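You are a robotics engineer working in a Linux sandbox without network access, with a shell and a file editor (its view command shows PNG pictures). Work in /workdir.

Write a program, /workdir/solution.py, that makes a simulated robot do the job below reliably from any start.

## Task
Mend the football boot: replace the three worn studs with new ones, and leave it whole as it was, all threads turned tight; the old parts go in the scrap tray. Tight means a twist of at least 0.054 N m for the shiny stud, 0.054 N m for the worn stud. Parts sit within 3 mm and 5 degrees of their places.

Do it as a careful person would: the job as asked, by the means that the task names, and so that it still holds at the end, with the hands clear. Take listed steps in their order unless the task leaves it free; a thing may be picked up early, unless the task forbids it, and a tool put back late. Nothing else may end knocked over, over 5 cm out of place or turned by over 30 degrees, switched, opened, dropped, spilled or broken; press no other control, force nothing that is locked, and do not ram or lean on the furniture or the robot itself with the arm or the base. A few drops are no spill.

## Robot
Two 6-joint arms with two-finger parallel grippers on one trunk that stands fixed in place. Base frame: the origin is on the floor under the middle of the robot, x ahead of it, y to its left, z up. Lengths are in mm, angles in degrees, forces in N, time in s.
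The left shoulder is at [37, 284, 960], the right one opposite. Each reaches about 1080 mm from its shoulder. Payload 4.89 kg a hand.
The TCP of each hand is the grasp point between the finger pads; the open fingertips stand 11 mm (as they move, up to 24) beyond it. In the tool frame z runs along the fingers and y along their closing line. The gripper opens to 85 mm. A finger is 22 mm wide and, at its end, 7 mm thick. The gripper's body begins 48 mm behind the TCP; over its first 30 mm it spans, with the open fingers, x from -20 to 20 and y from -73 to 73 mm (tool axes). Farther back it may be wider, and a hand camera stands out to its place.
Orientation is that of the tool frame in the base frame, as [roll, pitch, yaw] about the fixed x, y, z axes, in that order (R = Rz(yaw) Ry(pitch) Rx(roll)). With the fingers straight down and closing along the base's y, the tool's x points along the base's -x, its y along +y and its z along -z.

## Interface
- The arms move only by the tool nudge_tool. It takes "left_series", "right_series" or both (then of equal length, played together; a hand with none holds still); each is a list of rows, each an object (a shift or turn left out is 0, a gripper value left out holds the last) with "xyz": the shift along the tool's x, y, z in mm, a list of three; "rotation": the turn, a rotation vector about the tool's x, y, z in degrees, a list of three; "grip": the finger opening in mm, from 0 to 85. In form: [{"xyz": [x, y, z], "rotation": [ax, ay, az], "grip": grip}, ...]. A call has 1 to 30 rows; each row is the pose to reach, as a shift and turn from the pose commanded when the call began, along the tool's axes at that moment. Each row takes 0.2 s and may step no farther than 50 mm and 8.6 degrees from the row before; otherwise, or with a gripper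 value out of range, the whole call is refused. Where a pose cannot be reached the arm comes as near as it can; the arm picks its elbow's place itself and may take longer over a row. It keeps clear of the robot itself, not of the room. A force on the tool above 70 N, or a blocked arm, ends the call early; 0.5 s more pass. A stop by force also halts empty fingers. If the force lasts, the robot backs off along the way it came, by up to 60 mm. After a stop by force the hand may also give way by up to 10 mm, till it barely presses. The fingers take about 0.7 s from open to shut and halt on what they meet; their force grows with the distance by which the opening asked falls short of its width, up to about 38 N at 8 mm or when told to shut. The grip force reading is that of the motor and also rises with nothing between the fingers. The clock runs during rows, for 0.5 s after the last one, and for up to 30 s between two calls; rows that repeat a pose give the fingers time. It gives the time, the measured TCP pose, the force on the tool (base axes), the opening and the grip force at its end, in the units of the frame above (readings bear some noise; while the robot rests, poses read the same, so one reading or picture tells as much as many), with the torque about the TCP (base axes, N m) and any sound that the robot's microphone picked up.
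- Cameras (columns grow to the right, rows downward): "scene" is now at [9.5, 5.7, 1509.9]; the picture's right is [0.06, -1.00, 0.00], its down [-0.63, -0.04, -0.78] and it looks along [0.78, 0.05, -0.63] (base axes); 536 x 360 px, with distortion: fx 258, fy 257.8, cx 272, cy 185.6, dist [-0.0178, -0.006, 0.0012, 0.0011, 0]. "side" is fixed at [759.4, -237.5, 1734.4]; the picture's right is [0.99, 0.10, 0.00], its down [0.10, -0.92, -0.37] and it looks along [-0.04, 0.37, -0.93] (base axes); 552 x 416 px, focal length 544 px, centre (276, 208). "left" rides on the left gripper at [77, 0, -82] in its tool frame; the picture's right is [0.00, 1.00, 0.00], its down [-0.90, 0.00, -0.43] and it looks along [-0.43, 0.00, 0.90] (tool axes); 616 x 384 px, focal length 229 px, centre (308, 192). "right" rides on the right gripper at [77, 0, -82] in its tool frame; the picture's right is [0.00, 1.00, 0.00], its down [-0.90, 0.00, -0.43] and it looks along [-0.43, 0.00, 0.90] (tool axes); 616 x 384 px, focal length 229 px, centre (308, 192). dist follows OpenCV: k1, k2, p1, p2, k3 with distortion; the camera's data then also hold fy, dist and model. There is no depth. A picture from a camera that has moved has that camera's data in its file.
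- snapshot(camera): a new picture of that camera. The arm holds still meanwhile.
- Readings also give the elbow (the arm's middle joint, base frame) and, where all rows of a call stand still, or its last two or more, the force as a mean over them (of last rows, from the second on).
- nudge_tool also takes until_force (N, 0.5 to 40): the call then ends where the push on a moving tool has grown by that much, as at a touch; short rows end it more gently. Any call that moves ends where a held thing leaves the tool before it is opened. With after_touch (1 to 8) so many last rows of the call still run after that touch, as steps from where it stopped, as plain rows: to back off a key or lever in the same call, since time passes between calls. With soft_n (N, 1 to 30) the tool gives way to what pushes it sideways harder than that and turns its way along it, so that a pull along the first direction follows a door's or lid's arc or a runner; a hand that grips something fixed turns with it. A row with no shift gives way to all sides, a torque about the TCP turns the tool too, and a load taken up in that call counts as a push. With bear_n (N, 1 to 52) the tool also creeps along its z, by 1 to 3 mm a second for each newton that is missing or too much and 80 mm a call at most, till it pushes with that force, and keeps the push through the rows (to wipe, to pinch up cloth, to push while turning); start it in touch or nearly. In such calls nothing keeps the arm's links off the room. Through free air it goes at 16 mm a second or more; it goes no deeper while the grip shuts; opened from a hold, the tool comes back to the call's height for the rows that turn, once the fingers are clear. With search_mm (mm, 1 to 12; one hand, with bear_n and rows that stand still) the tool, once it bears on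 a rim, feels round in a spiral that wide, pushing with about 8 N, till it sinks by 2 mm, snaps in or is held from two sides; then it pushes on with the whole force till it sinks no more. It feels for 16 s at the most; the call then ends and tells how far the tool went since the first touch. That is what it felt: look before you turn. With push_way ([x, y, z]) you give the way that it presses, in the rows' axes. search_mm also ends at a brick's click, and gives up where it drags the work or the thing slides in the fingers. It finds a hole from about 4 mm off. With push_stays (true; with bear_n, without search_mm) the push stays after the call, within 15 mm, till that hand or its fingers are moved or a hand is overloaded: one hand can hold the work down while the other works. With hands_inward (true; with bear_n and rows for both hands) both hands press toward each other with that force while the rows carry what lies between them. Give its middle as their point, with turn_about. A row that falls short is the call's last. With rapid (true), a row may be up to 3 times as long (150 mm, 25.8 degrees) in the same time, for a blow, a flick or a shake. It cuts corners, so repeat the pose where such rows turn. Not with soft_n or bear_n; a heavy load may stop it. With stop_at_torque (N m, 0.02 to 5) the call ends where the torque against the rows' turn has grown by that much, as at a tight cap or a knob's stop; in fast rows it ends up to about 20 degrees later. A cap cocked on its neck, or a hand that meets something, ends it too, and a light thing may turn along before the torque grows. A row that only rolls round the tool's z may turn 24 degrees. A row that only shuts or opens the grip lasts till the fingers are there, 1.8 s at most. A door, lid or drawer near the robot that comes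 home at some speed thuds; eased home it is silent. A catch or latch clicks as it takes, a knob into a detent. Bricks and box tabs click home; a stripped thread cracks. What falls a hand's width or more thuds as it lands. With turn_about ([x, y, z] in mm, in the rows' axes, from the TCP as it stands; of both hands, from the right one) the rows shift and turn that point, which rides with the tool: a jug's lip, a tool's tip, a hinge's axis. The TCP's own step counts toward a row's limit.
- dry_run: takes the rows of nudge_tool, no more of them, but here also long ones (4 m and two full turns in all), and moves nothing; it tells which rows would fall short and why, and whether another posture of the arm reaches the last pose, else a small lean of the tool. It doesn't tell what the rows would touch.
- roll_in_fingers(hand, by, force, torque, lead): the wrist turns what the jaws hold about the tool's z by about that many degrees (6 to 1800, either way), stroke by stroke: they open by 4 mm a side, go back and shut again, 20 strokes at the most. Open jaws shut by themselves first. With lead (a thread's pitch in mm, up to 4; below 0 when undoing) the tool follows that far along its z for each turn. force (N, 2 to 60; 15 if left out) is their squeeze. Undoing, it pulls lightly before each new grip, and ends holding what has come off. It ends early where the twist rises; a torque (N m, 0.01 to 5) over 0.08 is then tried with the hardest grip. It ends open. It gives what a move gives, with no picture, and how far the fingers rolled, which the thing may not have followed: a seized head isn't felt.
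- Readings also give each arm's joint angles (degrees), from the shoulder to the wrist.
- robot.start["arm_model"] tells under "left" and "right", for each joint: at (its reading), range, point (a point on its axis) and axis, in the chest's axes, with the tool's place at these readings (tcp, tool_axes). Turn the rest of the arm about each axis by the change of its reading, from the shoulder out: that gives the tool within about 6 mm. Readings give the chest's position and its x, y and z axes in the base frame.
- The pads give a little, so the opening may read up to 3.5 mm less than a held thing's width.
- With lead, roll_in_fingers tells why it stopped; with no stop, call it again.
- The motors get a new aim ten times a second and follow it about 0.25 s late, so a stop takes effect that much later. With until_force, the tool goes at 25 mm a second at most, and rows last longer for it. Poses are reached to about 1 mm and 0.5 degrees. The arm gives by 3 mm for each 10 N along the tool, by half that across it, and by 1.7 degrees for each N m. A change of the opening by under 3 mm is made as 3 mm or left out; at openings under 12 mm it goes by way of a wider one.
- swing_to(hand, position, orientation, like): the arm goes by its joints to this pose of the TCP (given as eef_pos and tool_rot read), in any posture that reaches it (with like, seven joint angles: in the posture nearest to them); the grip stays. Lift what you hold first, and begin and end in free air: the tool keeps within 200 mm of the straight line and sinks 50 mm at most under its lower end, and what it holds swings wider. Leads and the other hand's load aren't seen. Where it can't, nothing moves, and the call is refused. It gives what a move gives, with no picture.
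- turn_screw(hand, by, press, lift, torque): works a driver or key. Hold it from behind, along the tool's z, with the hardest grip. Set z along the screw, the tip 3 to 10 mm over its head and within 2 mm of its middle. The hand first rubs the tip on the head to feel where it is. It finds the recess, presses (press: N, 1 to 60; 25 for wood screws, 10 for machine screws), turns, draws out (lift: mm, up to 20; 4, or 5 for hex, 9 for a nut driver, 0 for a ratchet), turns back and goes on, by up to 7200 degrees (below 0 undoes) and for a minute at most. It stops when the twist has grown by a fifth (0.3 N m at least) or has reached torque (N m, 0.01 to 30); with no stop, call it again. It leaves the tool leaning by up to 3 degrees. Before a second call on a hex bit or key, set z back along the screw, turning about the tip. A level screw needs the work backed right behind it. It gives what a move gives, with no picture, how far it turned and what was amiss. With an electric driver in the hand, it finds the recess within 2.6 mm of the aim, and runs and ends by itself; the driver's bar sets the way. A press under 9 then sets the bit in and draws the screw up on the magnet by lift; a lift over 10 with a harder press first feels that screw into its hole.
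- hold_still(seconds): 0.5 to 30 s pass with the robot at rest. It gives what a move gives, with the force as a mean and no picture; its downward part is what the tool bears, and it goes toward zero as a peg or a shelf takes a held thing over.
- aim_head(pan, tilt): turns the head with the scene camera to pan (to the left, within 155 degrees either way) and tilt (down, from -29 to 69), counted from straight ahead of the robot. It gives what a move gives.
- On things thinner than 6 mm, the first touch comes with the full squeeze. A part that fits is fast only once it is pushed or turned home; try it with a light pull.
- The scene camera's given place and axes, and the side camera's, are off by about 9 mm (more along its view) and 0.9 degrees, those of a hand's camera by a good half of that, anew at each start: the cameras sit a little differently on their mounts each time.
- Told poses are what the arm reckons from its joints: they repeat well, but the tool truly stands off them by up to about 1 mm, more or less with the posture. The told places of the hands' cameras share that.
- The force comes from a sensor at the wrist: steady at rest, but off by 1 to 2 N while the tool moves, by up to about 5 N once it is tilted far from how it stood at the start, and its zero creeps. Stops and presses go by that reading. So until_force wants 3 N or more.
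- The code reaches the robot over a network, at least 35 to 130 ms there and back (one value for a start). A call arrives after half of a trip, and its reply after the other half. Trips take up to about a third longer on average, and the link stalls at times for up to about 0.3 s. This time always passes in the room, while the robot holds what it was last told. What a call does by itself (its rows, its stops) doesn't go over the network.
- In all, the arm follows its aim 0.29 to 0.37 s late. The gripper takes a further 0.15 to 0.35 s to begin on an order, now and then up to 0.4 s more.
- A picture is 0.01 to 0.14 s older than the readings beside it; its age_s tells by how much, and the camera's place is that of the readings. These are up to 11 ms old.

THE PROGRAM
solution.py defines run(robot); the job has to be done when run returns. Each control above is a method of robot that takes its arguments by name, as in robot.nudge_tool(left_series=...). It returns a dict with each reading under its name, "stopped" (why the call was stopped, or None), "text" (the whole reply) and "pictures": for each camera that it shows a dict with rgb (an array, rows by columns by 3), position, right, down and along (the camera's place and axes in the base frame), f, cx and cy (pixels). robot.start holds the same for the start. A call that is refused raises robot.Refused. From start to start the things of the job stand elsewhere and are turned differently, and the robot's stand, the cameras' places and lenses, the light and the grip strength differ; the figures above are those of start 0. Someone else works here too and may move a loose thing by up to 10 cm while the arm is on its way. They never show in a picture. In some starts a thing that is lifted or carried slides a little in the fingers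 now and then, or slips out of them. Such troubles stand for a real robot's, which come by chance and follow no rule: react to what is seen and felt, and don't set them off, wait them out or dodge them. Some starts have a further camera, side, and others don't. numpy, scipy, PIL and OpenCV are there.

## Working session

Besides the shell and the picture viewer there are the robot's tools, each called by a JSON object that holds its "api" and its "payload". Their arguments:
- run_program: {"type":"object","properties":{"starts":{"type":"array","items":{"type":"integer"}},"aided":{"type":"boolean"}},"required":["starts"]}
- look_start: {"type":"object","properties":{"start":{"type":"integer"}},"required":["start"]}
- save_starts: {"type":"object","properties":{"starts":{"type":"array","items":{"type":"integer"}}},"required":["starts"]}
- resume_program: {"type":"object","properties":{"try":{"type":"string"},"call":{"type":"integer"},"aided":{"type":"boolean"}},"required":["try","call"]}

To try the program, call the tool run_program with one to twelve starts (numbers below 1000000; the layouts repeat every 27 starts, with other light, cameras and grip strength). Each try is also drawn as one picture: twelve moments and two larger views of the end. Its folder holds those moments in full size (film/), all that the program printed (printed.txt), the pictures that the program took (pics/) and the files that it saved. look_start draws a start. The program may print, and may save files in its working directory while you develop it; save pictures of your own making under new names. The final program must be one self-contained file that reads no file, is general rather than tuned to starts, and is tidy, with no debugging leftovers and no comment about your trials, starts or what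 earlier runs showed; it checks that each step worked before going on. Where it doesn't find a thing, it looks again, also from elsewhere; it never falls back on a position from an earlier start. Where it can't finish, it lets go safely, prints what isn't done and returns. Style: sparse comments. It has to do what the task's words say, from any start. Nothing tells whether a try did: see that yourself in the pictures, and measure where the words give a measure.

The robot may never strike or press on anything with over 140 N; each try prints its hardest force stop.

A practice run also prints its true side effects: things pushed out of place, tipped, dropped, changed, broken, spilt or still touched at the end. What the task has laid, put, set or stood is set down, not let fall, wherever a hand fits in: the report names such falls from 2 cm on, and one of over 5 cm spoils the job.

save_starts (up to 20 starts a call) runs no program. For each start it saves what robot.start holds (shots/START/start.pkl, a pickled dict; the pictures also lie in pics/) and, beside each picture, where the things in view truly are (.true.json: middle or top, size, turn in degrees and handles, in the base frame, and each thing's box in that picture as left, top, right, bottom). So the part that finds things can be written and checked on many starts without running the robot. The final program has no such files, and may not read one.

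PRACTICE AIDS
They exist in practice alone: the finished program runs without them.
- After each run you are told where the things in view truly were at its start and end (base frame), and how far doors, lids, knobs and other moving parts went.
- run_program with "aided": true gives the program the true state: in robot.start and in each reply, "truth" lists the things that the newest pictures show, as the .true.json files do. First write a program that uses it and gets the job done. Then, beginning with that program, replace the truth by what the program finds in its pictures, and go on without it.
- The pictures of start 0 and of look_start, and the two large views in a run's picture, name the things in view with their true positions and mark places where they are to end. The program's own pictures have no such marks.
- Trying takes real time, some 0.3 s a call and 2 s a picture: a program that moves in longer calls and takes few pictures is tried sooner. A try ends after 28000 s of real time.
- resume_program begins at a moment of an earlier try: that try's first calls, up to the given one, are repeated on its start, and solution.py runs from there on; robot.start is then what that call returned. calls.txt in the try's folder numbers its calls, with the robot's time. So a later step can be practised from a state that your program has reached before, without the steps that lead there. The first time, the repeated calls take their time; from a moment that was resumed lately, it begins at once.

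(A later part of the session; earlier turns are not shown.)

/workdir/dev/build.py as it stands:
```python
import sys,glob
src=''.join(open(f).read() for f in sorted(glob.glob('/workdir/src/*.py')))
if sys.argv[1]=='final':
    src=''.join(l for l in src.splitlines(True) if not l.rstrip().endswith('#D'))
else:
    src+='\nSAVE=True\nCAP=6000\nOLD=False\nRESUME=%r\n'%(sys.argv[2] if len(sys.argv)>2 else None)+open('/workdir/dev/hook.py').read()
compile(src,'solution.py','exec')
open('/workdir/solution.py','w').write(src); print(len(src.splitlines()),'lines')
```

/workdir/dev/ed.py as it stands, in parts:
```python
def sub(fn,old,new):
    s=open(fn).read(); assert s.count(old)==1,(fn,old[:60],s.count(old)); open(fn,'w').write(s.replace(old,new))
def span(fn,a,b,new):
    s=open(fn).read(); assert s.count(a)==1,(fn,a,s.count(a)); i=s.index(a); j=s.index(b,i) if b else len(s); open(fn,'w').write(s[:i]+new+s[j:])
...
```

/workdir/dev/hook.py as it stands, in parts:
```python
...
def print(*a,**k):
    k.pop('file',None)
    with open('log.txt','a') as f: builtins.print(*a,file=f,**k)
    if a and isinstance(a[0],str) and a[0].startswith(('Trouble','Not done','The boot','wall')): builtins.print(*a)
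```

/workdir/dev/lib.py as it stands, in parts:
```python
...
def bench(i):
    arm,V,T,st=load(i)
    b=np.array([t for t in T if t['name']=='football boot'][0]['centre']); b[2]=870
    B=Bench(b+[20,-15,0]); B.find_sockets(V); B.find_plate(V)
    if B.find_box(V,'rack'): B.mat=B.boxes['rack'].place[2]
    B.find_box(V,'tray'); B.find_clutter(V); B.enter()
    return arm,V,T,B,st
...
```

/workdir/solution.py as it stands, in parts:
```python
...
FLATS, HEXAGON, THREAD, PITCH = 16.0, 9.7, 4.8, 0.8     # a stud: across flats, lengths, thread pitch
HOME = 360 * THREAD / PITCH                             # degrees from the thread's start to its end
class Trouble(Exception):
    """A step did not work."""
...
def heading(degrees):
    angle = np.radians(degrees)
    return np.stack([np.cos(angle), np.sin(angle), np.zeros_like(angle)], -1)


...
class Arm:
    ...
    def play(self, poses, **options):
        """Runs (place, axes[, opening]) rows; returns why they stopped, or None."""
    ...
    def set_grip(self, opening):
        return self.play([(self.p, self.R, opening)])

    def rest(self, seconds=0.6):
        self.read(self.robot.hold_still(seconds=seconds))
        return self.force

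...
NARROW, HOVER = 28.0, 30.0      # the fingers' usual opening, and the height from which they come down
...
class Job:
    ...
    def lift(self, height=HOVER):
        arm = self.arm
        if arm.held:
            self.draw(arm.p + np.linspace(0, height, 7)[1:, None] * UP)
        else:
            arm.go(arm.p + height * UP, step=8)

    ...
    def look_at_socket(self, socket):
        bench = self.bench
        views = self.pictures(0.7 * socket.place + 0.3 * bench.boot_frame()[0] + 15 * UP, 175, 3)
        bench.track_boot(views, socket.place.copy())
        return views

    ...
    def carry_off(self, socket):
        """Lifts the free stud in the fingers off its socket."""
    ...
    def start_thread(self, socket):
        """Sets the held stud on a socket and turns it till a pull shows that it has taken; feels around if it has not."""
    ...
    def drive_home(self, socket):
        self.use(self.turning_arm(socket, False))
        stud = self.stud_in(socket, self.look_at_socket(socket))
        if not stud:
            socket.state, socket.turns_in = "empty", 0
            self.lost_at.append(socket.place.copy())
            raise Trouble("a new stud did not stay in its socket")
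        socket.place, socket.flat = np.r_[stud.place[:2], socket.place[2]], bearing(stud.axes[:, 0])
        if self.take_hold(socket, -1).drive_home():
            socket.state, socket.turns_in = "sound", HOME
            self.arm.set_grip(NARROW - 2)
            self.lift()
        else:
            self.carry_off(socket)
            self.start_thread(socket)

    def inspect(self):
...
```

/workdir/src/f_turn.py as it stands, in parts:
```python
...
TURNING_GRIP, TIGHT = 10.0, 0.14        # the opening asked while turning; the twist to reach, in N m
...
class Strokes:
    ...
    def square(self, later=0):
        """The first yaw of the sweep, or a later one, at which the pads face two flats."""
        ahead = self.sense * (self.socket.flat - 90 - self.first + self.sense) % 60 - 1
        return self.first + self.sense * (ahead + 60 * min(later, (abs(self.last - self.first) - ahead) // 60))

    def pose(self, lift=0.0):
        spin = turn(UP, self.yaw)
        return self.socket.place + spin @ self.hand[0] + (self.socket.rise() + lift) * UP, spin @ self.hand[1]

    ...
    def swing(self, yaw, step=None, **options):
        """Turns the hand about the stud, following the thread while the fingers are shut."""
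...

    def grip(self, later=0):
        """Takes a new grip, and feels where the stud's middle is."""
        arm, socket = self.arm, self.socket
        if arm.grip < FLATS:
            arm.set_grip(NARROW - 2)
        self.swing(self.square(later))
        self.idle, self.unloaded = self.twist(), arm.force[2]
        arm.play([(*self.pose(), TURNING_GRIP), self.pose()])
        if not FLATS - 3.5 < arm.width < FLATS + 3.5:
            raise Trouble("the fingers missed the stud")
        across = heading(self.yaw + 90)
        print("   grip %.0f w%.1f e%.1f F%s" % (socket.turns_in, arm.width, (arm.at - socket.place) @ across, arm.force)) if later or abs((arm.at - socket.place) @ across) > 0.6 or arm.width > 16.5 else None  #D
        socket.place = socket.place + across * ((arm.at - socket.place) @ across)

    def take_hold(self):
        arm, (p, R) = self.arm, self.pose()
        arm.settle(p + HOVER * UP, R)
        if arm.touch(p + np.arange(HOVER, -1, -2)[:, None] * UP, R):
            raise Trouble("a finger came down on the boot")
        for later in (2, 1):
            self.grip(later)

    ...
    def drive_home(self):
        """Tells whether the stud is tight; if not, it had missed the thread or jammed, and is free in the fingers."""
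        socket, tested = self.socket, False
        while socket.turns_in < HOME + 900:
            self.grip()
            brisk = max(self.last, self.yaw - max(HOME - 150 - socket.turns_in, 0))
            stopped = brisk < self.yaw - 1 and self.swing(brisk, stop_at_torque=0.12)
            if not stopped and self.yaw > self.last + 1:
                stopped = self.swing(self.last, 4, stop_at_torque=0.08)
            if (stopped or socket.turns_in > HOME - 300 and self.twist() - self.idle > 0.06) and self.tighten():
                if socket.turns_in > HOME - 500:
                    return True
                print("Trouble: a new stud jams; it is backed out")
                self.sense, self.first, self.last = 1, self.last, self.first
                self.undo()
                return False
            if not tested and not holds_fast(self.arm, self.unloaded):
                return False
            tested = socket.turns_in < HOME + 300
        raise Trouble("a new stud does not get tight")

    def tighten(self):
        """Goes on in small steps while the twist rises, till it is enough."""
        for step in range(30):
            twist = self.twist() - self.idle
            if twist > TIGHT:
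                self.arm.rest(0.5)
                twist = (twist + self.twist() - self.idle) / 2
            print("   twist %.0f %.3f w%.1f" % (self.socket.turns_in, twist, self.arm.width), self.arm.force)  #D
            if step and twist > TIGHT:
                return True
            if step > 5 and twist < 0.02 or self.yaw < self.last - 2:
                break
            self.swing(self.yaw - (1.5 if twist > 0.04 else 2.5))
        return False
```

```bash
cd /workdir/dev; cat > e23.py <<'E'
from ed import *
span(T,'    def grip(self, later=0):','    def take_hold(self):','''    def let_go(self):
        if self.arm.grip < FLATS:
            self.arm.set_grip(NARROW - 2)

    def shut(self):
        """Takes the sensor's zero, grips, and feels where the stud's middle is."""
        arm, socket = self.arm, self.socket
        self.idle, self.unloaded = self.twist(), arm.force[2]
        arm.play([(*self.pose(), TURNING_GRIP), self.pose()])
        if not FLATS - 3.5 < arm.width < FLATS + 3.5:
            raise Trouble("the fingers missed the stud")
        across = heading(self.yaw + 90)
        print("   grip %.0f w%.1f e%.1f F%s" % (socket.turns_in, arm.width, (arm.at - socket.place) @ across, arm.force)) if abs((arm.at - socket.place) @ across) > 0.9 or arm.width > 16.5 else None  #D
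        socket.place = socket.place + across * ((arm.at - socket.place) @ across)

    def grip(self, later=0):
        self.let_go()
        self.swing(self.square(later))
        self.shut()

''')
sub(T,'''                print("Trouble: a new stud jams; it is backed out")
''','''                print("JAM")  #D
''')
span(T,'    def tighten(self):',None,'''    def tighten(self):
        """Goes on in small steps while the twist rises, till it is enough.

        The sensor's zero wanders with the arm's posture, so the twist counts by how far it drops as the fingers open."""
        self.let_go()
        self.shut()
        for step in range(30):
            reading = self.twist()
            if reading - self.idle > TIGHT:
                self.arm.rest(0.5)
                reading = (reading + self.twist()) / 2
            print("   twist %.0f %.3f w%.1f" % (self.socket.turns_in, reading - self.idle, self.arm.width), self.arm.force)  #D
            if step and reading - self.idle > TIGHT:
                self.let_go()
                print("   drop %.3f" % (reading - self.twist()))  #D
                if reading - self.twist() > 0.85 * TIGHT:
                    return True
                self.shut()
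            twist = reading - self.idle
            if step > 5 and twist < 0.03 or self.yaw < self.last - 2:
                break
            self.swing(self.yaw - (1.5 if twist > 0.04 else 2.5))
        return False
''')
sub(J,'''            socket.state, socket.turns_in = "sound", HOME
            self.arm.set_grip(NARROW - 2)
            self.lift()
        else:
            self.carry_off(socket)
            self.start_thread(socket)
''','''            socket.state, socket.turns_in = "sound", HOME
            return self.lift()
        self.carry_off(socket)
        self.start_thread(socket)
        raise Trouble("a new stud had to be started anew")
''')
E
python e23.py; cd ..; sed -i 's/CAP=6000/CAP=3600/' dev/build.py; python dev/build.py dev /workdir/runs/028_start407/state_452.z; cat >> solution.py <<'E'
def _work(job):
    s=[s for s in job.bench.sockets if s.state=='started'][0]
    job.drive_home(s); a=job.arm
    job.look_at_socket(s); st=job.take_hold(s,1); a.rest(0.5); print('loosen')
    for k in range(8): st.swing(st.yaw+1.5); print('   back %.3f w%.1f'%(st.twist()-st.idle,a.width))
    st.let_go(); job.lift()
Job.work=_work
E
grep -n "def drive_home" -A22 src/f_turn.py
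```

```text
2063 lines
104:    def drive_home(self):
105-        """Tells whether the stud is tight; if not, it had missed the thread or jammed, and is free in the fingers."""
106-        socket, tested = self.socket, False
107-        while socket.turns_in < HOME + 900:
108-            self.grip()
109-            brisk = max(self.last, self.yaw - max(HOME - 150 - socket.turns_in, 0))
110-            stopped = brisk < self.yaw - 1 and self.swing(brisk, stop_at_torque=0.12)
111-            if not stopped and self.yaw > self.last + 1:
112-                stopped = self.swing(self.last, 4, stop_at_torque=0.08)
113-            if (stopped or socket.turns_in > HOME - 300 and self.twist() - self.idle > 0.06) and self.tighten():
114-                if socket.turns_in > HOME - 500:
115-                    return True
116-                print("JAM")  #D
117-                self.sense, self.first, self.last = 1, self.last, self.first
118-                self.undo()
119-                return False
120-            if not tested and not holds_fast(self.arm, self.unloaded):
121-                return False
122-            tested = socket.turns_in < HOME + 300
123-        raise Trouble("a new stud does not get tight")
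124-
125-    def tighten(self):
126-        """Goes on in small steps while the twist rises, till it is enough.
```

{"api": "resume_program", "payload": {"try": "028_start407", "call": 452, "aided": true}}

```text
start 407: the program ran to its end; ended at 1245 s after 195 calls; force stops 0; side effects: none; picture: runs/030_start407/film.png
truly, at the start (base frame, mm): shiny stud middle [773.0, -105.0, 768.0], turned -90.0 degrees; shiny stud middle [716.0, 35.0, 909.0], turned 0.0 degrees; shiny stud middle [831.0, -14.0, 909.0], turned 0.0 degrees; shiny stud middle [887.0, -56.0, 751.0], turned 66.0 degrees; shiny stud middle [863.0, -105.0, 768.0], turned -90.0 degrees; shiny stud middle [891.0, 41.0, 909.0], turned 0.0 degrees; worn stud middle [716.0, -6.0, 906.0], turned 0.0 degrees; worn stud middle [831.0, 44.0, 906.0], turned 0.0 degrees; worn stud middle [891.0, -13.0, 906.0], turned 0.0 degrees; scrap tray top [818.0, 155.0, 745.0], turned 0.0 degrees; brown cream jar middle [674.0, -236.0, 769.0], turned 0.0 degrees; navy cream jar middle [673.0, 263.0, 761.0], turned -90.0 degrees
truly, at the end (base frame, mm): shiny stud middle [891.0, -14.0, 909.0], turned -145.0 degrees; shiny stud middle [716.0, 35.0, 909.0], turned 0.0 degrees; shiny stud middle [831.0, -15.0, 909.0], turned 0.0 degrees; shiny stud middle [888.0, -57.0, 751.0], turned 79.0 degrees; shiny stud middle [863.0, -105.0, 768.0], turned -90.0 degrees; shiny stud middle [891.0, 40.0, 909.0], turned 0.0 degrees; worn stud middle [818.0, 154.0, 754.0], turned 90.0 degrees; worn stud middle [849.0, 155.0, 754.0], turned 90.0 degrees; worn stud middle [788.0, 155.0, 753.0], turned 9.0 degrees; scrap tray top [818.0, 155.0, 745.0], turned 0.0 degrees; football boot middle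 [818.0, 14.0, 822.0], turned 0.0 degrees; stud rack middle [818.0, -105.0, 751.0], turned 0.0 degrees; scrap tray middle [818.0, 155.0, 754.0], turned 0.0 degrees; dauber brush middle [818.0, -233.0, 787.0], turned -90.0 degrees; black cream jar middle [752.0, -236.0, 769.0], turned 0.0 degrees; shine caddy middle [810.0, -273.0, 754.0], turned 0.0 degrees
wall 439 cpu 3 sim 1245.0
```

```bash
cd /workdir; ls runs | tail -5; cat runs/030_start407/log.txt | tail -80; ls src dev
```

```text
027_start425
027_start428
028_start407
029_start407
030_start407
   stud in: 1.08 True [-0.5 -0.3  0.6] flat -0
strokes right [890.6 -12.6 901.4] sweep 124 lean 20 t 899.4
   pull 2.0: 1.7
   pull 3.5: 4.7
   twist 391 -0.021 w16.0 [-1.6 -0.5  1.2]
   twist 393 0.040 w16.0 [-1.3 -0.9  1.6]
   twist 511 -0.001 w16.0 [-1.5 -0.7  0.8]
   twist 513 -0.012 w16.0 [-1.8 -0.2  2. ]
   twist 631 -0.002 w16.0 [-1.4 -0.9  3.8]
   twist 633 -0.024 w16.0 [-0.8 -0.6  4.8]
   twist 1339 -0.010 w16.0 [-1.3 -0.6  1. ]
   twist 1341 0.030 w16.0 [-2.3 -0.2  1.2]
   twist 1344 0.010 w16.0 [-1.6 -0.3  2. ]
   twist 1346 0.030 w16.0 [-1.8 -0.3  0.8]
   twist 1349 0.040 w16.0 [-2.   0.1  1.7]
   twist 1351 0.039 w16.0 [-1.3  0.   1.8]
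   twist 1354 0.044 w16.0 [-2.2 -0.7  1.2]
   twist 1564 0.009 w16.0 [-2.1  0.1  1.6]
   twist 1567 0.030 w16.0 [-1.2 -0.2  2. ]
   twist 1569 0.008 w16.0 [-1.6  0.4  2.1]
   twist 1572 0.009 w16.0 [-2.   0.4  1.9]
   twist 1574 0.041 w16.0 [-1.9  0.   1.7]
   twist 1576 0.043 w16.0 [-2.7 -0.1  1. ]
   twist 1577 0.043 w16.0 [-1.6 -0.4  1.6]
   twist 1579 0.067 w16.0 [-2.5 -1.   1.4]
   twist 1580 0.041 w16.0 [-1.8  0.1  0.7]
   twist 1582 0.097 w16.0 [-2.7 -1.   1.4]
   twist 1583 0.082 w16.0 [-2.1  0.   1.8]
   twist 1585 0.033 w16.0 [-2.1 -0.2  1.9]
   twist 1587 0.086 w16.0 [-2.1 -0.8  1.6]
   twist 1589 0.105 w16.0 [-2.  -0.7  2.3]
   twist 1590 0.104 w16.0 [-1.7 -0.4  1.4]
   twist 1592 0.065 w16.0 [-2.8  0.1  1.8]
   twist 1593 0.065 w16.0 [-2.1 -0.3  2.5]
   twist 1811 -0.022 w16.0 [-2.1 -0.2  1.7]
   twist 1813 -0.024 w16.0 [-2.   0.4  1.5]
   twist 1816 -0.013 w16.0 [-2.4  0.3  1.8]
   twist 1818 0.011 w16.0 [-1.1 -1.1  1.7]
   twist 1821 0.030 w16.0 [-1.3 -0.7  1. ]
   twist 1823 -0.002 w16.0 [-0.9 -0.3  1.5]
   twist 1826 0.010 w16.0 [-1.7 -0.4  1.6]
   twist 1951 0.021 w16.0 [-2.3 -0.9  1.7]
   twist 1953 -0.002 w16.0 [-1.7 -0.5  1.4]
   twist 2071 0.010 w16.0 [-2.4 -0.4  1.2]
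   twist 2073 0.016 w16.0 [-1.5 -0.1  1.6]
   twist 2128 -0.010 w16.0 [-1.6  0.   1.5]
   twist 2131 -0.023 w16.0 [-2.4  0.3  1.7]
   twist 2133 -0.024 w16.0 [-2.   0.9  1.8]
   twist 2136 -0.011 w16.0 [-2.3  0.2  1.6]
   twist 2138 0.039 w16.0 [-2.4  0.   1.6]
   twist 2141 0.020 w16.0 [-1.8  0.1  1.6]
   twist 2143 0.071 w16.0 [-1.8 -0.1  1.7]
   twist 2145 0.072 w16.0 [-1.8 -0.1  1.8]
   twist 2146 0.094 w16.0 [-2.4 -0.6  1.5]
   twist 2148 0.102 w16.0 [-1.8  0.   1.7]
   twist 2149 0.134 w16.0 [-2.5 -0.4  1.8]
   twist 2151 0.138 w16.0 [-2.6 -1.1  1.6]
   twist 2152 0.156 w16.0 [-2.4 -0.8  1.3]
   drop 0.090
   twist 2154 0.059 w16.0 [-2.1 -0.3  1.1]
   twist 2155 0.104 w16.0 [-1.7 -1.3  1.5]
   twist 2157 0.093 w16.0 [-2.6 -1.1  1.4]
   twist 2158 0.050 w16.0 [-2.  -0.4  1.4]
   twist 2160 0.112 w16.0 [-1.  -0.9  1.8]
   twist 2161 0.200 w16.0 [-2.2 -1.3  1.6]
   drop 0.207
tight at 2161
   track 4 0.85 [0.  0.5] 0.1
strokes right [890.7 -13.3 901.4] sweep 124 lean 20 t 1216.8
loosen
   back -0.069 w16.0
   back -0.070 w16.0
   back -0.102 w16.0
   back -0.090 w16.0
   back -0.110 w16.0
   back -0.123 w16.0
   back -0.059 w16.0
   back -0.099 w16.0
['a socket is empty', 'a socket is empty']
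wall 439 cpu 3 sim 1245.0
dev:
base.py
benches
build.py
cam.py
cand_r.pkl
cand_s.pkl
close.pkl
crops.py
data.py
e1.py
e10.py
e11.py
e12.py
e13.py
e14.py
e15.py
e16.py
e17.py
e18.py
e19.py
e2.py
e20.py
e21.py
e22.py
e23.py
e3.py
e4.py
e5.py
e6.py
e7.py
e8.py
e9.py
ed.py
fake.py
final_v17.py
final_v18.py
handfig.py
handfig2.py
held.pkl
hook.py
hooks.py
lens.pkl
lens_ba.pkl
lib.py
m2.py
ml.py
mont.py
plant.py
summ.py
surveys.py
t1.py
t_211.py
t_298.py
t_298b.py
t_40.py
t_407.py
t_b.py
t_box.py
t_c.py
t_cal.py
t_cand.py
t_cand2.py
t_carve.py
t_carve2.py
t_carve3.py
t_col.py
t_cover.py
t_cover2.py
t_cover3.py
t_crop2.py
t_dim.py
t_empty.py
t_ev.py
t_f.py
t_fing.py
t_first.py
t_g.py
t_h.py
t_h10.py
t_h2.py
t_h3.py
t_h4.py
t_h5.py
t_h6.py
t_h7.py
t_h8.py
t_h9.py
t_ko.py
t_ko2.py
t_l.py
t_l2.py
t_list.py
t_map.py
t_marg.py
t_mat.py
t_p.py
t_pad.py
t_plan.py
t_plate.py
t_plate2.py
t_rect.py
t_sc.py
t_self.py
t_side.py
t_side2.py
t_side3.py
t_side4.py
t_sole.py
t_sole2.py
t_sole3.py
t_st.py
t_st2.py
t_st3.py
t_stuck.py
t_stuck2.py
t_under.py
t_under2.py
t_v.py

src:
a_core.py
b_fit.py
c_calib.py
d_scene.py
e_plan.py
f_turn.py
g_job.py
```

```bash
cd /workdir; cat src/f_turn.py; diff -r src src_v18 | head -5; wc -l src/*
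```

```text
# ---------------------------------------------------------------- turning a stud in its socket

TURNING_GRIP, TIGHT = 10.0, 0.14        # the opening asked while turning; the twist to reach, in N m


def holds_fast(arm, unloaded):
    """Pulls lightly, on and on while the force grows: whether what the fingers hold is fast. If so the hand goes back."""
    p, pull = arm.p.copy(), 0.0
    for rise in np.arange(2, 10, 1.5):
        arm.play([(p + rise * UP, arm.R)] * 3)
        before, pull = pull, unloaded - arm.force[2]
        print("   pull %.1f: %.1f" % (rise, pull))  #D
        if pull > 3.5:
            arm.go(p)
            return True
        if rise >= 5 and pull < before + 1:
            break
    return False


class Strokes:
    """Turns the stud in a socket from above; sense 1 undoes it, -1 drives it in."""

    def __init__(self, arm, socket, plan, sense):
        self.arm, self.socket, self.sense = arm, socket, sense
        sweep, low, self.hand = plan
        self.first, self.last = (low, low + sweep)[::sense]
        self.step = 20 if between(self.hand[1][:, 2], -UP) < 1 else 8
        self.yaw = self.square(2)

    def square(self, later=0):
        """The first yaw of the sweep, or a later one, at which the pads face two flats."""
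        ahead = self.sense * (self.socket.flat - 90 - self.first + self.sense) % 60 - 1
        return self.first + self.sense * (ahead + 60 * min(later, (abs(self.last - self.first) - ahead) // 60))

    def pose(self, lift=0.0):
        spin = turn(UP, self.yaw)
        return self.socket.place + spin @ self.hand[0] + (self.socket.rise() + lift) * UP, spin @ self.hand[1]

    def advance(self, yaw):
        if self.arm.grip < FLATS:
            self.socket.turns_in -= yaw - self.yaw
            self.socket.flat += yaw - self.yaw
        self.yaw = yaw
        return self.pose()

    def swing(self, yaw, step=None, **options):
        """Turns the hand about the stud, following the thread while the fingers are shut."""
        start = self.yaw
        yaws = np.linspace(start, yaw, int(np.ceil(abs(yaw - start) / (step or self.step))) + 1)
        stopped = self.arm.play([self.advance(y) for y in yaws], **options)
        if stopped:
            middle = (start + yaw) / 2
            self.advance(middle + (bearing(self.arm.axes[:, 1]) - 90 - middle + 180) % 360 - 180)
            if not options:
                raise Trouble("a stroke was stopped")
        return stopped

    def let_go(self):
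        if self.arm.grip < FLATS:
            self.arm.set_grip(NARROW - 2)

    def shut(self):
        """Takes the sensor's zero, grips, and feels where the stud's middle is."""
        arm, socket = self.arm, self.socket
        self.idle, self.unloaded = self.twist(), arm.force[2]
        arm.play([(*self.pose(), TURNING_GRIP), self.pose()])
        if not FLATS - 3.5 < arm.width < FLATS + 3.5:
            raise Trouble("the fingers missed the stud")
        across = heading(self.yaw + 90)
        print("   grip %.0f w%.1f e%.1f F%s" % (socket.turns_in, arm.width, (arm.at - socket.place) @ across, arm.force)) if abs((arm.at - socket.place) @ across) > 0.9 or arm.width > 16.5 else None  #D
        socket.place = socket.place + across * ((arm.at - socket.place) @ across)

    def grip(self, later=0):
        self.let_go()
        self.swing(self.square(later))
        self.shut()

    def take_hold(self):
        arm, (p, R) = self.arm, self.pose()
        arm.settle(p + HOVER * UP, R)
        if arm.touch(p + np.arange(HOVER, -1, -2)[:, None] * UP, R):
            raise Trouble("a finger came down on the boot")
        for later in (2, 1):
            self.grip(later)

    def twist(self):
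        """The torque on the hand about the stud's axis."""
        arm = self.arm
        return arm.torque[2] + np.cross(arm.at - self.socket.place, arm.force)[2] / 1000

    def undo(self):
        """Ends with the free stud in the fingers."""
        while self.socket.turns_in > -1200:
            self.grip()
            self.swing(self.last)
            if self.socket.turns_in < 500 and not holds_fast(self.arm, self.unloaded):
                return
        self.socket.turns_in = HOME / 2
        raise Trouble("a stud does not come out")

    def drive_home(self):
        """Tells whether the stud is tight; if not, it had missed the thread or jammed, and is free in the fingers."""
        socket, tested = self.socket, False
        while socket.turns_in < HOME + 900:
            self.grip()
            brisk = max(self.last, self.yaw - max(HOME - 150 - socket.turns_in, 0))
            stopped = brisk < self.yaw - 1 and self.swing(brisk, stop_at_torque=0.12)
            if not stopped and self.yaw > self.last + 1:
                stopped = self.swing(self.last, 4, stop_at_torque=0.08)
            if (stopped or socket.turns_in > HOME - 300 and self.twist() - self.idle > 0.06) and self.tighten():
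                if socket.turns_in > HOME - 500:
                    return True
                print("JAM")  #D
                self.sense, self.first, self.last = 1, self.last, self.first
                self.undo()
                return False
            if not tested and not holds_fast(self.arm, self.unloaded):
                return False
            tested = socket.turns_in < HOME + 300
        raise Trouble("a new stud does not get tight")

    def tighten(self):
        """Goes on in small steps while the twist rises, till it is enough.

        The sensor's zero wanders with the arm's posture, so the twist counts by how far it drops as the fingers open."""
        self.let_go()
        self.shut()
        for step in range(30):
            reading = self.twist()
            if reading - self.idle > TIGHT:
                self.arm.rest(0.5)
                reading = (reading + self.twist()) / 2
            print("   twist %.0f %.3f w%.1f" % (self.socket.turns_in, reading - self.idle, self.arm.width), self.arm.force)  #D
            if step and reading - self.idle > TIGHT:
                self.let_go()
                print("   drop %.3f" % (reading - self.twist()))  #D
                if reading - self.twist() > 0.85 * TIGHT:
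                    return True
                self.shut()
            twist = reading - self.idle
            if step > 5 and twist < 0.03 or self.yaw < self.last - 2:
                break
            self.swing(self.yaw - (1.5 if twist > 0.04 else 2.5))
        return False
diff -r src/f_turn.py src_v18/f_turn.py
61,66c61,62
<     def let_go(self):
<         if self.arm.grip < FLATS:
<             self.arm.set_grip(NARROW - 2)
   320 src/a_core.py
   213 src/b_fit.py
    71 src/c_calib.py
   374 src/d_scene.py
   283 src/e_plan.py
   147 src/f_turn.py
   563 src/g_job.py
  1971 total
```

```bash
cd /workdir; cat src/g_job.py; cat dev/build.py
```

```text
# ---------------------------------------------------------------- the job

class Job:
    def __init__(self, robot):
        self.robot = robot
        self.mishaps = Trouble, robot.Refused, ValueError, IndexError, cv2.error
        self.arms = [Arm(robot, side) for side in ("left", "right")]
        self.arm = self.bench = None
        self.surveyed = self.inspected = False
        self.lost_at = []

    @property
    def planner(self):
        return Planner(self.bench, self.arm)

    # -- getting about

    def travel(self, goal, opening=None):
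        arm = self.arm
        if opening and abs(opening - arm.grip) > 0.5:
            arm.set_grip(opening)
        arm.sync()
        poses, at = [], (arm.p, arm.R)
        for station in self.planner.route(goal, arm.width):
            poses += [*zip(*arm.line(at, station, 25 if arm.held else 40)), station]
            at = station
        arm.parked = False
        wary = self.bench.hollow and min(arm.p[2], goal[0][2]) < self.bench.boss - 20
        stopped = arm.play(poses, **{"until_force": 12} if wary else {})
        if arm.held:
            self.check_held()
        if stopped or length(arm.at - goal[0]) > 5:
            raise Trouble("the %s hand did not get through: %s" % (arm.side, stopped))

    def lift(self, height=HOVER):
        arm = self.arm
        if arm.held:
            self.draw(arm.p + np.linspace(0, height, 7)[1:, None] * UP)
        else:
            arm.go(arm.p + height * UP, step=8)

    def draw(self, path):
        """Lifts the held stud from where it sat, but lets go of it if it turns out to be fast."""
        arm = self.arm
        stopped = arm.play([(p, arm.R) for p in path], until_force=10)
        self.check_held()
        if stopped:
            arm.held = None
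            self.lost_at.append(arm.at.copy())
            raise Trouble("a stud does not come free")

    def check_held(self):
        arm = self.arm
        if arm.reply["stopped"]:
            arm.rest(1.0)
        if arm.width < 9:
            arm.held = None
            self.lost_at.append(arm.at.copy())
            raise Trouble("a stud slipped out of the fingers")

    def park(self, arm):
        if not arm.parked:
            self.arm = arm
            self.travel((arm.base * [1, 0.9, 1] + [420, 0, 200], hand_axes(0)))
            arm.parked = True

    def use(self, arm):
        """Makes an arm the working one, with the other out of its way."""
        for other in self.arms:
            if other is not arm:
                self.park(other)
        self.arm = arm
        if not (arm.calibrated and self.surveyed):
            self.survey()

    def nearest_arm(self, place):
        return min(self.arms, key=lambda arm: length(arm.base - place) - 40 * (arm is self.arm))

    # -- looking

    def pictures(self, target, distance, count, floor=0.0):
        views, taken = [], []
        self.bench.enter()
        for _ in range(count):
            pose, side = self.planner.viewpoint(target, distance, taken, floor)
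            if pose:
                taken.append(side)
                with contextlib.suppress(NoWay):
                    self.travel(pose)
                    views.append(self.arm.look())
        return views

    def glance(self):
        """Finds the sole roughly with the head's camera, taking it to lie a little below the shoulders."""
        level = self.arms[0].base[2] - 60
        for pan in (None, 0, -35, 35, -70, 70):
            if pan is not None:
                for arm in self.arms:
                    arm.go(arm.base * [1, 0.9, 1] + [420, 0, 200], hand_axes(0))
                self.robot.aim_head(pan=pan, tilt=40)
            view = View(self.robot.snapshot(camera="scene")["pictures"]["scene"])
            for outline in outlines(tinted(cv2.blur(view.rgb, (3, 3)), "sole from afar"), 1, 2):
                sole = view.on_plane(outline, level)
                wide, long = sorted(cv2.minAreaRect(sole[:, :2].astype(np.float32))[1])
                if 190 < long < 380 and 60 < wide < 190:
                    self.bench = Bench(sole.mean(0))
                    self.bench.sole = sole
                    self.bench.enter()
                    return
        raise Trouble("the boot is not to be seen")

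    def survey(self):
        """Looks the bench over from above; the first time, an arm's camera is calibrated on these pictures."""
        arm, bench = self.arm, self.bench
        fresh = "plate" not in bench.boxes
        if not arm.calibrated:
            arm.set_grip(85)
        middle, axes = bench.boot_frame()
        views = [v for x in (-55, 55) for v in self.pictures(middle + x * axes[:, 0], 250, 3, bench.boss + 60)]
        if len(views) < 3:
            raise Trouble("the %s camera cannot be brought over the boot" % arm.side)
        if fresh:
            bench.sole = bench.find_sole(views)
            middle, axes = bench.boot_frame()
        for x, y in ((60, 130), (-100, 130), (-100, -130), (60, -130)):
            views += self.pictures(middle + axes @ [x, y, -bench.LAST], 300, 2, bench.boss + 45)
        if not arm.calibrated:
            calibrate(arm, views)
        if fresh:
            bench.find_sockets(views)
            bench.find_plate(views)
        else:
            bench.find_boot_again(views)
        for name in ("rack", "tray"):
            bench.find_box(views, name)
        for view in views:
            view.maps = {}
        arm.overview = views
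        bench.find_clutter([view for each in self.arms for view in each.overview])
        bench.enter()
        arm.set_grip(NARROW)
        self.surveyed = True
        print("survey", arm.side, len(views), arm.lens.round(1), "boss %.1f mat %.1f" % (bench.boss, bench.mat), {k: b.place[:2].round() for k, b in bench.boxes.items()}, [(s.state[0], *s.place[:2].round(1)) for s in bench.sockets])  #D

    def look_at_socket(self, socket):
        bench = self.bench
        views = self.pictures(0.7 * socket.place + 0.3 * bench.boot_frame()[0] + 15 * UP, 175, 3)
        bench.track_boot(views, socket.place.copy())
        return views

    def stud_in(self, socket, views):
        """The shiny stud that the views show standing in a socket, if there is one."""
        rough = socket.place + socket.rise() * UP
        near = views_of(views, rough + 10 * UP, 4)
        if near:
            fits = [shape.fit(near, rough, turn(UP, spin), [1, 1, 0.6, 0, 0, 8]) for shape in (NEW, WORN) for spin in (0, 20, 40)]
            stud = max(fits, key=lambda f: f.score)
            print("   stud in: %.2f" % stud.score, stud.shape is NEW, (stud.place - rough).round(1), "flat %.0f" % ((bearing(stud.axes[:, 0]) - socket.flat + 30) % 60 - 30))  #D
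            return stud if stud.shape is NEW and stud.score > 0.6 and length(stud.place - rough) < 5 else None

    def tray(self):
        if "tray" not in self.bench.boxes:
            raise Trouble("the tray has not been seen")
        return self.bench.boxes["tray"]

    def look_at_tray(self):
        views = []
        for distance in (220, 330):
            views += self.pictures(self.tray().place + 25 * UP, distance, 2)
            if views and self.bench.find_box(views, "tray"):
                return self.bench.enter()
        raise Trouble("the tray is not where it was")

    def look_for_loose(self, place, radius, views):
        bench = self.bench
        if len(views) > 1:
            for name in ("rack", "tray"):
                if name not in bench.boxes or length(bench.boxes[name].place - place) < radius + 170:
                    bench.find_box(views, name)
            return bench.find_loose(views, place, radius)
        return []

    def look_around(self, place):
        along = self.bench.boot_frame()[1][:, 0]
        self.use(self.nearest_arm(place))
        views = [view for x in (-45, 45) for view in self.pictures(place + x * along + 20 * UP, 220, 3)]
        return self.look_for_loose(place, 135, views)

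    def look_for_lost(self):
        """Looks on the boot and on the table below where a stud was lost."""
        bench, place = self.bench, self.lost_at.pop()
        known = len(bench.loose)
        for level in (bench.boss, bench.mat):
            spot = np.r_[place[:2], level]
            if len(bench.loose) <= known and (level == bench.mat or length(bench.sole - spot).min() < 70):
                self.look_around(spot)

    def search(self, shape):
        """Looks around the rack or in the tray, then all round the boot, under it and on it."""
        bench = self.bench
        middle, axes = bench.boot_frame()
        if shape is WORN and not self.wanted(shape):
            self.count_scrapped()
        places = [bench.boxes["rack"].place] if "rack" in bench.boxes and shape is NEW else []
        places += [middle + axes @ [x, y, -bench.LAST] for x, y in
                   ((0, -130), (-150, -100), (-150, 100), (0, 130), (150, 100), (150, -100), (0, 0))]
        for place in places + [middle]:
            if self.wanted(shape) or shape is WORN and not self.strays():
                return
            self.look_around(place)
        if not self.wanted(shape):
            bench.phantoms, bench.bar, bench.hollow = [], max(bench.bar - 0.04, 0.45), True
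            raise Trouble("no %s stud is to be seen" % ("new" if shape is NEW else "worn"))

    def wanted(self, shape):
        return [stud for stud in self.bench.loose if stud.shape is shape]

    def strays(self):
        """How many worn studs are out of the boot, but not in the tray."""
        return max(sum(s.mended and s.state != "worn" for s in self.bench.sockets) - len(self.bench.scrapped), 0)

    def count_scrapped(self):
        bench = self.bench
        self.use(self.nearest_arm(self.tray().place))
        self.look_at_tray()
        tray = self.tray()
        found = bench.find_loose(self.pictures(tray.place + 25 * UP, 150, 4), tray.place, 75)
        bench.scrapped = [(s.middle - tray.place) @ tray.axes for s in found if s.shape is WORN and s.support == "tray"]

    def look_at_held(self, straight=False):
        arm = self.arm
        held = fit_held_stud(arm.look(), arm.held, straight)
        print("   held %.2f w%.1f" % (held.score, arm.width), held.place.round(1), held.axes[:, 2].round(2), "moved", (held.place - arm.held.place).round(1), "%.0f" % between(held.axes[:, 2], arm.held.axes[:, 2]))  #D
        seen = held.score > (0.3 if straight else 0.4)
        if seen:
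            arm.held = held
        return seen

    # -- picking up and setting down

    def ease(self, stud, arm, socket):
        """How good a choice a loose stud is for an arm."""
        self.bench.enter(stud)
        grasps = Planner(self.bench, arm).grasps(stud, False)
        ease = grasps[0][0] + 12 * bool(socket and self.straight_grasp(stud, arm, socket)) if grasps else -25
        ease += 25 * min(stud.score, 0.8) + 15 * (stud.support == "boot") - 3 * stud.tries
        return ease + 2 * (arm is self.arm) - length(arm.base - stud.middle) / 30

    def choose_loose(self, shape, socket=None):
        """Picks the stud that is easiest to get at, and looks at it closely."""
        bench = self.bench
        for _ in range(6):
            self.search(shape)
            if not self.wanted(shape):
                break
            stud, arm = max(itertools.product(self.wanted(shape), self.arms), key=lambda pair: self.ease(*pair, socket))
            self.use(arm)
            views = self.pictures(stud.middle + 8 * UP, 150, 3)
            if len(views) < 2 and not bench.hollow:
                bench.hollow = True
                print("HOLLOW", stud.middle)  #D
                continue
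            near = [s for s in self.look_for_loose(stud.middle, 50, views) if length(s.middle - stud.middle) < 25]
            sure = [s for s in near if s.score > bench.bar + 0.07]
            found = [s for s in sure if s.shape is shape]
            if found:
                return min(found, key=lambda s: length(s.middle - stud.middle))
            bench.phantoms.append(stud.middle)
            bench.loose = [s for s in bench.loose if s in sure or s is not stud and s not in near]
        raise Trouble("no stud is where it was seen")

    def straight_grasp(self, stud, arm, socket):
        """The best grasp from which the stud can go straight into the socket."""
        planner, kinds = Planner(self.bench, arm), {}
        self.bench.enter(stud)
        for grasp in planner.grasps(stud, True):
            kinds.setdefault(round(15 * stud.axes[:, 2] @ grasp[2][:, 0]), grasp)
        self.bench.enter(socket)
        plans = [(planner.insertion(stud.seen_from(*grasp[1:3]), socket, 1.5), grasp) for grasp in kinds.values()]
        return max(((plan[0] + grasp[0], grasp) for plan, grasp in plans if plan), key=lambda pair: pair[0], default=(0, None))[1]

    def pick_up(self, stud, grasp=None):
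        arm, bench = self.arm, self.bench
        bench.enter(stud)
        grasp = grasp or next(iter(self.planner.grasps(stud, False)), None)
        stud.tries += 1
        bench.awkward.append(stud.middle)
        if not grasp:
            bench.hollow = True
            raise Trouble("the fingers find no room beside a stud")
        _, p, R, opening, way = grasp
        bench.enter()
        self.travel((p - HOVER * way, R), opening)
        arm.settle(p - HOVER * way, R)
        touched = arm.touch(p + np.r_[-HOVER:-4:2, -4:4.1][:, None] * way, R)
        short = (p - arm.at) @ way
        print("pick %s lean %.0f open %d short %.1f" % (stud.middle.round(1), between(R[:, 2], -UP), opening, short), touched, arm.force)  #D
        if short < 2.5:
            arm.go(arm.p - (0.9 if touched else 2) * way)
            arm.play([(arm.p, arm.R, 0), (arm.p, arm.R)])
        if short >= 2.5 or not 11.5 < arm.width < 25.5:
            bench.phantoms += [stud.middle] * (arm.width < 9)
            arm.set_grip(opening)
            arm.go(p - HOVER * way, step=8)
            raise Trouble("the fingers did not get round a stud")
        arm.held = stud.seen_from(arm.at, arm.axes)
        bench.loose = [s for s in bench.loose if s is not stud]
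        bench.enter()
        self.draw(arm.p + 3 * UP - np.linspace(0, HOVER, 7)[:, None] * way)

    def set_down(self, pose, early=11):
        """Lowers the held stud till it touches and lets go; returns it as it lies, or None if something is in the way."""
        arm, (p, R) = self.arm, pose
        self.travel((p + (HOVER + 10) * UP, R))
        touched = arm.touch(p + np.r_[HOVER + 10:6:-3, 6:-10:-1][:, None] * UP, R)
        self.check_held()
        print("set down", touched, "%.1f" % (arm.at[2] - p[2]), arm.at)  #D
        if arm.at[2] > p[2] + early:
            return self.lift(20)
        stud, arm.held = arm.held.carried_by(arm.at, arm.axes), None
        arm.go(arm.p + 0.4 * touched * UP)
        arm.play([(arm.p, arm.R, round(arm.width + 9)), (arm.p, arm.R), (arm.p, arm.R)])
        arm.go(arm.p - HOVER * way_in(R), step=6)
        return stud

    def lay_out(self):
        """Lays the held stud on a free part of the mat, so that it can be taken straight."""
        bench = self.bench
        for _ in range(3):
            bench.enter()
            pose = self.planner.setting_down(*self.planner.free_places())
            stud = pose and self.set_down(pose)
            if stud:
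                stud.score = 1.0
                return bench.loose.append(bench.lying(stud, "table", bench.mat))
            bench.awkward += [np.r_[pose[0][:2], bench.mat]] * 2 if pose else []
        raise Trouble("the mat has no free place")

    def scrap(self):
        """Sets the held stud down in the tray: beside the others, or failing that among them."""
        bench = self.bench
        for attempt in range(3):
            self.look_at_tray()
            spots = self.planner.tray_places()[attempt:]
            if attempt == 2:
                bench.blocks.pop("scrapped", None)
            pose = self.planner.setting_down(spots)
            stud = pose and self.set_down(pose, 18 if attempt == 2 else 11)
            if stud:
                return bench.scrapped.append((stud.at(stud.shape.middle) - self.tray().place) @ self.tray().axes)
            self.look_at_held()
        raise Trouble("the hand does not get into the tray")

    # -- the steps

    def stroke_plan(self, arm, socket):
        self.bench.enter(socket)
        return Planner(self.bench, arm).strokes(socket)

    def turning_arm(self, socket, to_tray):
        """The arm that turns a stud best, and if so asked can then take it to the tray."""
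        choices = []
        for arm in self.arms:
            merit, plan = self.stroke_plan(arm, socket)
            if plan and to_tray and "tray" in self.bench.boxes:
                arm.held = Thing(WORN, np.zeros(3), np.eye(3)).seen_from(*plan[2])
                planner = Planner(self.bench, arm)
                merit -= 0 if planner.setting_down(planner.tray_places()[:3]) else 500
                arm.held = None
            choices += [(merit + 40 * (arm is self.arm), arm)] if plan else []
        if not choices:
            raise Trouble("neither hand gets at a stud in the boot")
        return max(choices, key=lambda choice: choice[0])[1]

    def take_hold(self, socket, sense):
        plan = self.stroke_plan(self.arm, socket)[1]
        if not plan:
            raise Trouble("the hand does not get at a stud in the boot")
        strokes = Strokes(self.arm, socket, plan, sense)
        print("strokes", self.arm.side, socket.place.round(1), "sweep %d lean %.0f" % (plan[0], between(plan[2][1][:, 2], -UP)), "t", self.arm.reply["time"])  #D
        self.bench.enter()
        self.travel(strokes.pose(HOVER), NARROW - 2)
        strokes.take_hold()
        return strokes

    def carry_off(self, socket):
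        """Lifts the free stud in the fingers off its socket."""
        arm = self.arm
        stud = socket.stud()
        stud.place = stud.place + 2.4 * UP
        arm.held, socket.state, socket.turns_in = stud.seen_from(arm.at, arm.axes), "empty", 0
        arm.set_grip(0)
        self.lift()

    def take_out(self, socket):
        self.use(self.turning_arm(socket, True))
        self.look_at_socket(socket)
        self.take_hold(socket, 1).undo()
        print("out at %.0f" % socket.turns_in)  #D
        self.carry_off(socket)
        self.scrap()

    def clear_away(self):
        if not self.wanted(WORN):
            return self.search(WORN)
        self.pick_up(self.choose_loose(WORN))
        self.look_at_held()
        self.scrap()

    def supply(self, socket):
        """Starts a new stud in a socket, or first lays it where it can be taken straight."""
        stud = self.choose_loose(NEW, socket)
        if self.straight_grasp(stud, self.arm, socket):
            standing = self.stud_in(socket, self.look_at_socket(socket))
            if standing and self.bench.enter_in_socket(standing):
                return
        grasp = self.straight_grasp(stud, self.arm, socket)
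        self.pick_up(stud, grasp)
        if grasp:
            self.bench.awkward.pop()
            self.start_thread(socket)
        else:
            self.look_at_held()
            self.lay_out()

    def hover(self, socket):
        """Brings the held stud upright over a socket; gives the pose in which it touches, and the room to turn."""
        self.bench.enter(socket)
        plan = self.planner.insertion(self.arm.held, socket, 0.5)
        self.bench.enter()
        if not plan:
            raise Trouble("a new stud sits badly in the fingers")
        _, (p, R), sweep = plan
        self.travel((p + HOVER * UP, R))
        return p, R, sweep

    def start_thread(self, socket):
        """Sets the held stud on a socket and turns it till a pull shows that it has taken; feels around if it has not."""
        arm = self.arm
        self.hover(socket)
        if not self.look_at_held(True):
            raise Trouble("a new stud is not to be seen in the fingers")
        p, R, sweep = self.hover(socket)
        arm.settle(p + HOVER * UP, R)
        unloaded, above = arm.rest()[2], HOVER
        for shift in [0 * UP] + [3.4 * heading(bearing(R[:, 1]) + 90 + side) for side in (0, 180, 60, 240, 120, 300)]:
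            aim = p + shift
            touched = arm.touch(aim + np.r_[above:6:-3, 5:-5.5:-0.8][:, None] * UP, R)
            self.check_held()
            print("insert", shift.round(), touched, (arm.at - aim).round(1), "sweep", sweep, "lean %.0f" % between(R[:, 2], -UP), arm.force)  #D
            if not touched or arm.at[2] > aim[2] + 6.5:
                break
            start, above = arm.at - 0.5 * UP - socket.place, 9
            path = [(socket.place + turn(UP, -by) @ start - by * PITCH / 360 * UP, turn(UP, -by) @ R) for by in range(0, sweep + 1, 5)]
            stopped = arm.play(path)
            self.check_held()
            if holds_fast(arm, unloaded):
                socket.state, socket.turns_in = "started", angle_between(R, arm.axes)
                socket.flat, arm.held = bearing((arm.axes @ arm.held.axes)[:, 0]), None
                arm.set_grip(NARROW)
                return self.lift()
            if stopped:
                break
            arm.play([(at + 6 * UP, axes) for at, axes in path[::-1]])
        self.lift()
        raise Trouble("a new stud does not take the thread")

    def drive_home(self, socket):
        self.use(self.turning_arm(socket, False))
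        stud = self.stud_in(socket, self.look_at_socket(socket))
        if not stud:
            socket.state, socket.turns_in = "empty", 0
            self.lost_at.append(socket.place.copy())
            raise Trouble("a new stud did not stay in its socket")
        socket.place, socket.flat = np.r_[stud.place[:2], socket.place[2]], bearing(stud.axes[:, 0])
        if self.take_hold(socket, -1).drive_home():
            print("tight at %.0f" % socket.turns_in)  #D
            socket.state, socket.turns_in = "sound", HOME
            return self.lift()
        self.carry_off(socket)
        self.start_thread(socket)
        raise Trouble("a new stud had to be started anew")

    def inspect(self):
        """Sees that each socket holds a shiny stud, and that the worn ones lie in the tray."""
        for socket in (s for s in self.bench.sockets if s.mended):
            if not self.stud_in(socket, self.look_at_socket(socket)):
                raise Trouble("a new stud is not to be seen in its socket")
        self.count_scrapped()
        self.inspected = not self.strays()

    def open_steps(self):
        """What is still to be done, the most pressing first, each as a method and its arguments."""
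        if not self.bench:
            return [(self.glance,)]
        if not self.surveyed:
            nearest = self.nearest_arm(self.bench.boot_frame()[0])
            return [(self.use, arm) for arm in sorted(self.arms, key=lambda arm: arm is not nearest)]
        sockets = sorted(self.bench.sockets, key=lambda socket: -socket.place[0])
        steps = [(self.drive_home, s) for s in sockets if s.state == "started"]
        steps += [(self.look_for_lost,)] * bool(self.lost_at) + [(self.clear_away,)] * bool(self.strays())
        steps += [(self.take_out, s) for s in sockets if s.state == "worn"]
        steps += [(self.supply, s) for s in sockets if s.state == "empty"]
        return steps or [(self.inspect,)] * (not self.inspected)

    def free_hand(self):
        """Lets go safely, whatever the hand was doing."""
        arm = self.arm
        arm.rest(0.5)
        arm.sync()
        if arm.held and arm.width > 9:
            try:
                return self.lay_out()
            except self.mishaps as trouble:
                print("Trouble:", trouble)
            if arm.held:
                arm.touch(arm.p - np.arange(3, 400, 3)[:, None] * UP, arm.R)
        if arm.held:
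            self.lost_at.append(arm.at.copy())
        arm.held = None
        if arm.width < NARROW - 3:
            arm.set_grip(NARROW)
        if arm.p[2] < self.bench.boss + 60 and self.planner.free_above():
            self.lift()

    def work(self):
        """Takes the steps one by one; one that keeps failing is put off, and in the end given up."""
        setbacks = collections.Counter()
        for _ in range(70):
            step = min(self.open_steps(), key=lambda step: setbacks[step] // 2, default=None)
            if not step or setbacks[step] >= 6:
                return
            self.begin(step)  #D
            try:
                step[0](*step[1:])
            except self.mishaps as trouble:
                print("Trouble:", trouble)
                isinstance(trouble, Trouble) or __import__("traceback").print_exc(file=__import__("sys").stdout)  #D
                setbacks[step] += 1
                self.surveyed = False
                if self.arm:
                    self.free_hand()

    def left_to_do(self):
        if not (self.bench and self.bench.sockets):
            return ["the worn studs were not found"]
        words = {"worn": "a worn stud is still in the boot", "empty": "a socket is empty", "started": "a new stud is not tight"}
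        left = [words[s.state] for s in self.bench.sockets if s.state in words] + ["a worn stud is not in the tray"] * self.strays()
        return left or ["the last look did not bear the work out"] * (not self.inspected)


def run(robot):
    job = Job(robot)
    job.work()
    for arm in job.arms if job.bench else ():
        try:
            job.park(arm)
        except job.mishaps as trouble:
            print("Trouble:", trouble)
    left = job.left_to_do()
    print("Not done: " + "; ".join(left) if left else "The boot is mended.")
import sys,glob
src=''.join(open(f).read() for f in sorted(glob.glob('/workdir/src/*.py')))
if sys.argv[1]=='final':
    src=''.join(l for l in src.splitlines(True) if not l.rstrip().endswith('#D'))
else:
    src+='\nSAVE=True\nCAP=3600\nOLD=False\nRESUME=%r\n'%(sys.argv[2] if len(sys.argv)>2 else None)+open('/workdir/dev/hook.py').read()
compile(src,'solution.py','exec')
open('/workdir/solution.py','w').write(src); print(len(src.splitlines()),'lines')
```

```bash
cd /workdir; grep -il "crack" runs/030_start407/* runs/027_*/calls.txt 2>/dev/null; python dev/build.py final; rm -rf src_v19; cp -r src src_v19; cp solution.py dev/final_v19.py; python -m pyflakes solution.py 2>&1 | head; grep -n "print(" solution.py; grep -n "open(" solution.py
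```

```text
runs/030_start407/solution.py
1950 lines
python3.13: No module named pyflakes
759:    def footprint(self, name):
765:            mask = self.footprint(name)
783:        levels = {name: (self.mat + rise, cv2.erode(self.footprint(name), disc(rim)) > 0) for name, rise, rim in
785:        taken = sum(self.footprint(name) for name in self.SIZES) + (self.blocks.get("clutter", [1])[0] <= 0)
915:        known = self.mat_area | cv2.dilate(self.footprint("tray") | self.footprint("rack"), disc(6))
1906:                print("Trouble:", trouble)
1927:                print("Trouble:", trouble)
1948:            print("Trouble:", trouble)
1950:    print("Not done: " + "; ".join(left) if left else "The boot is mended.")
```

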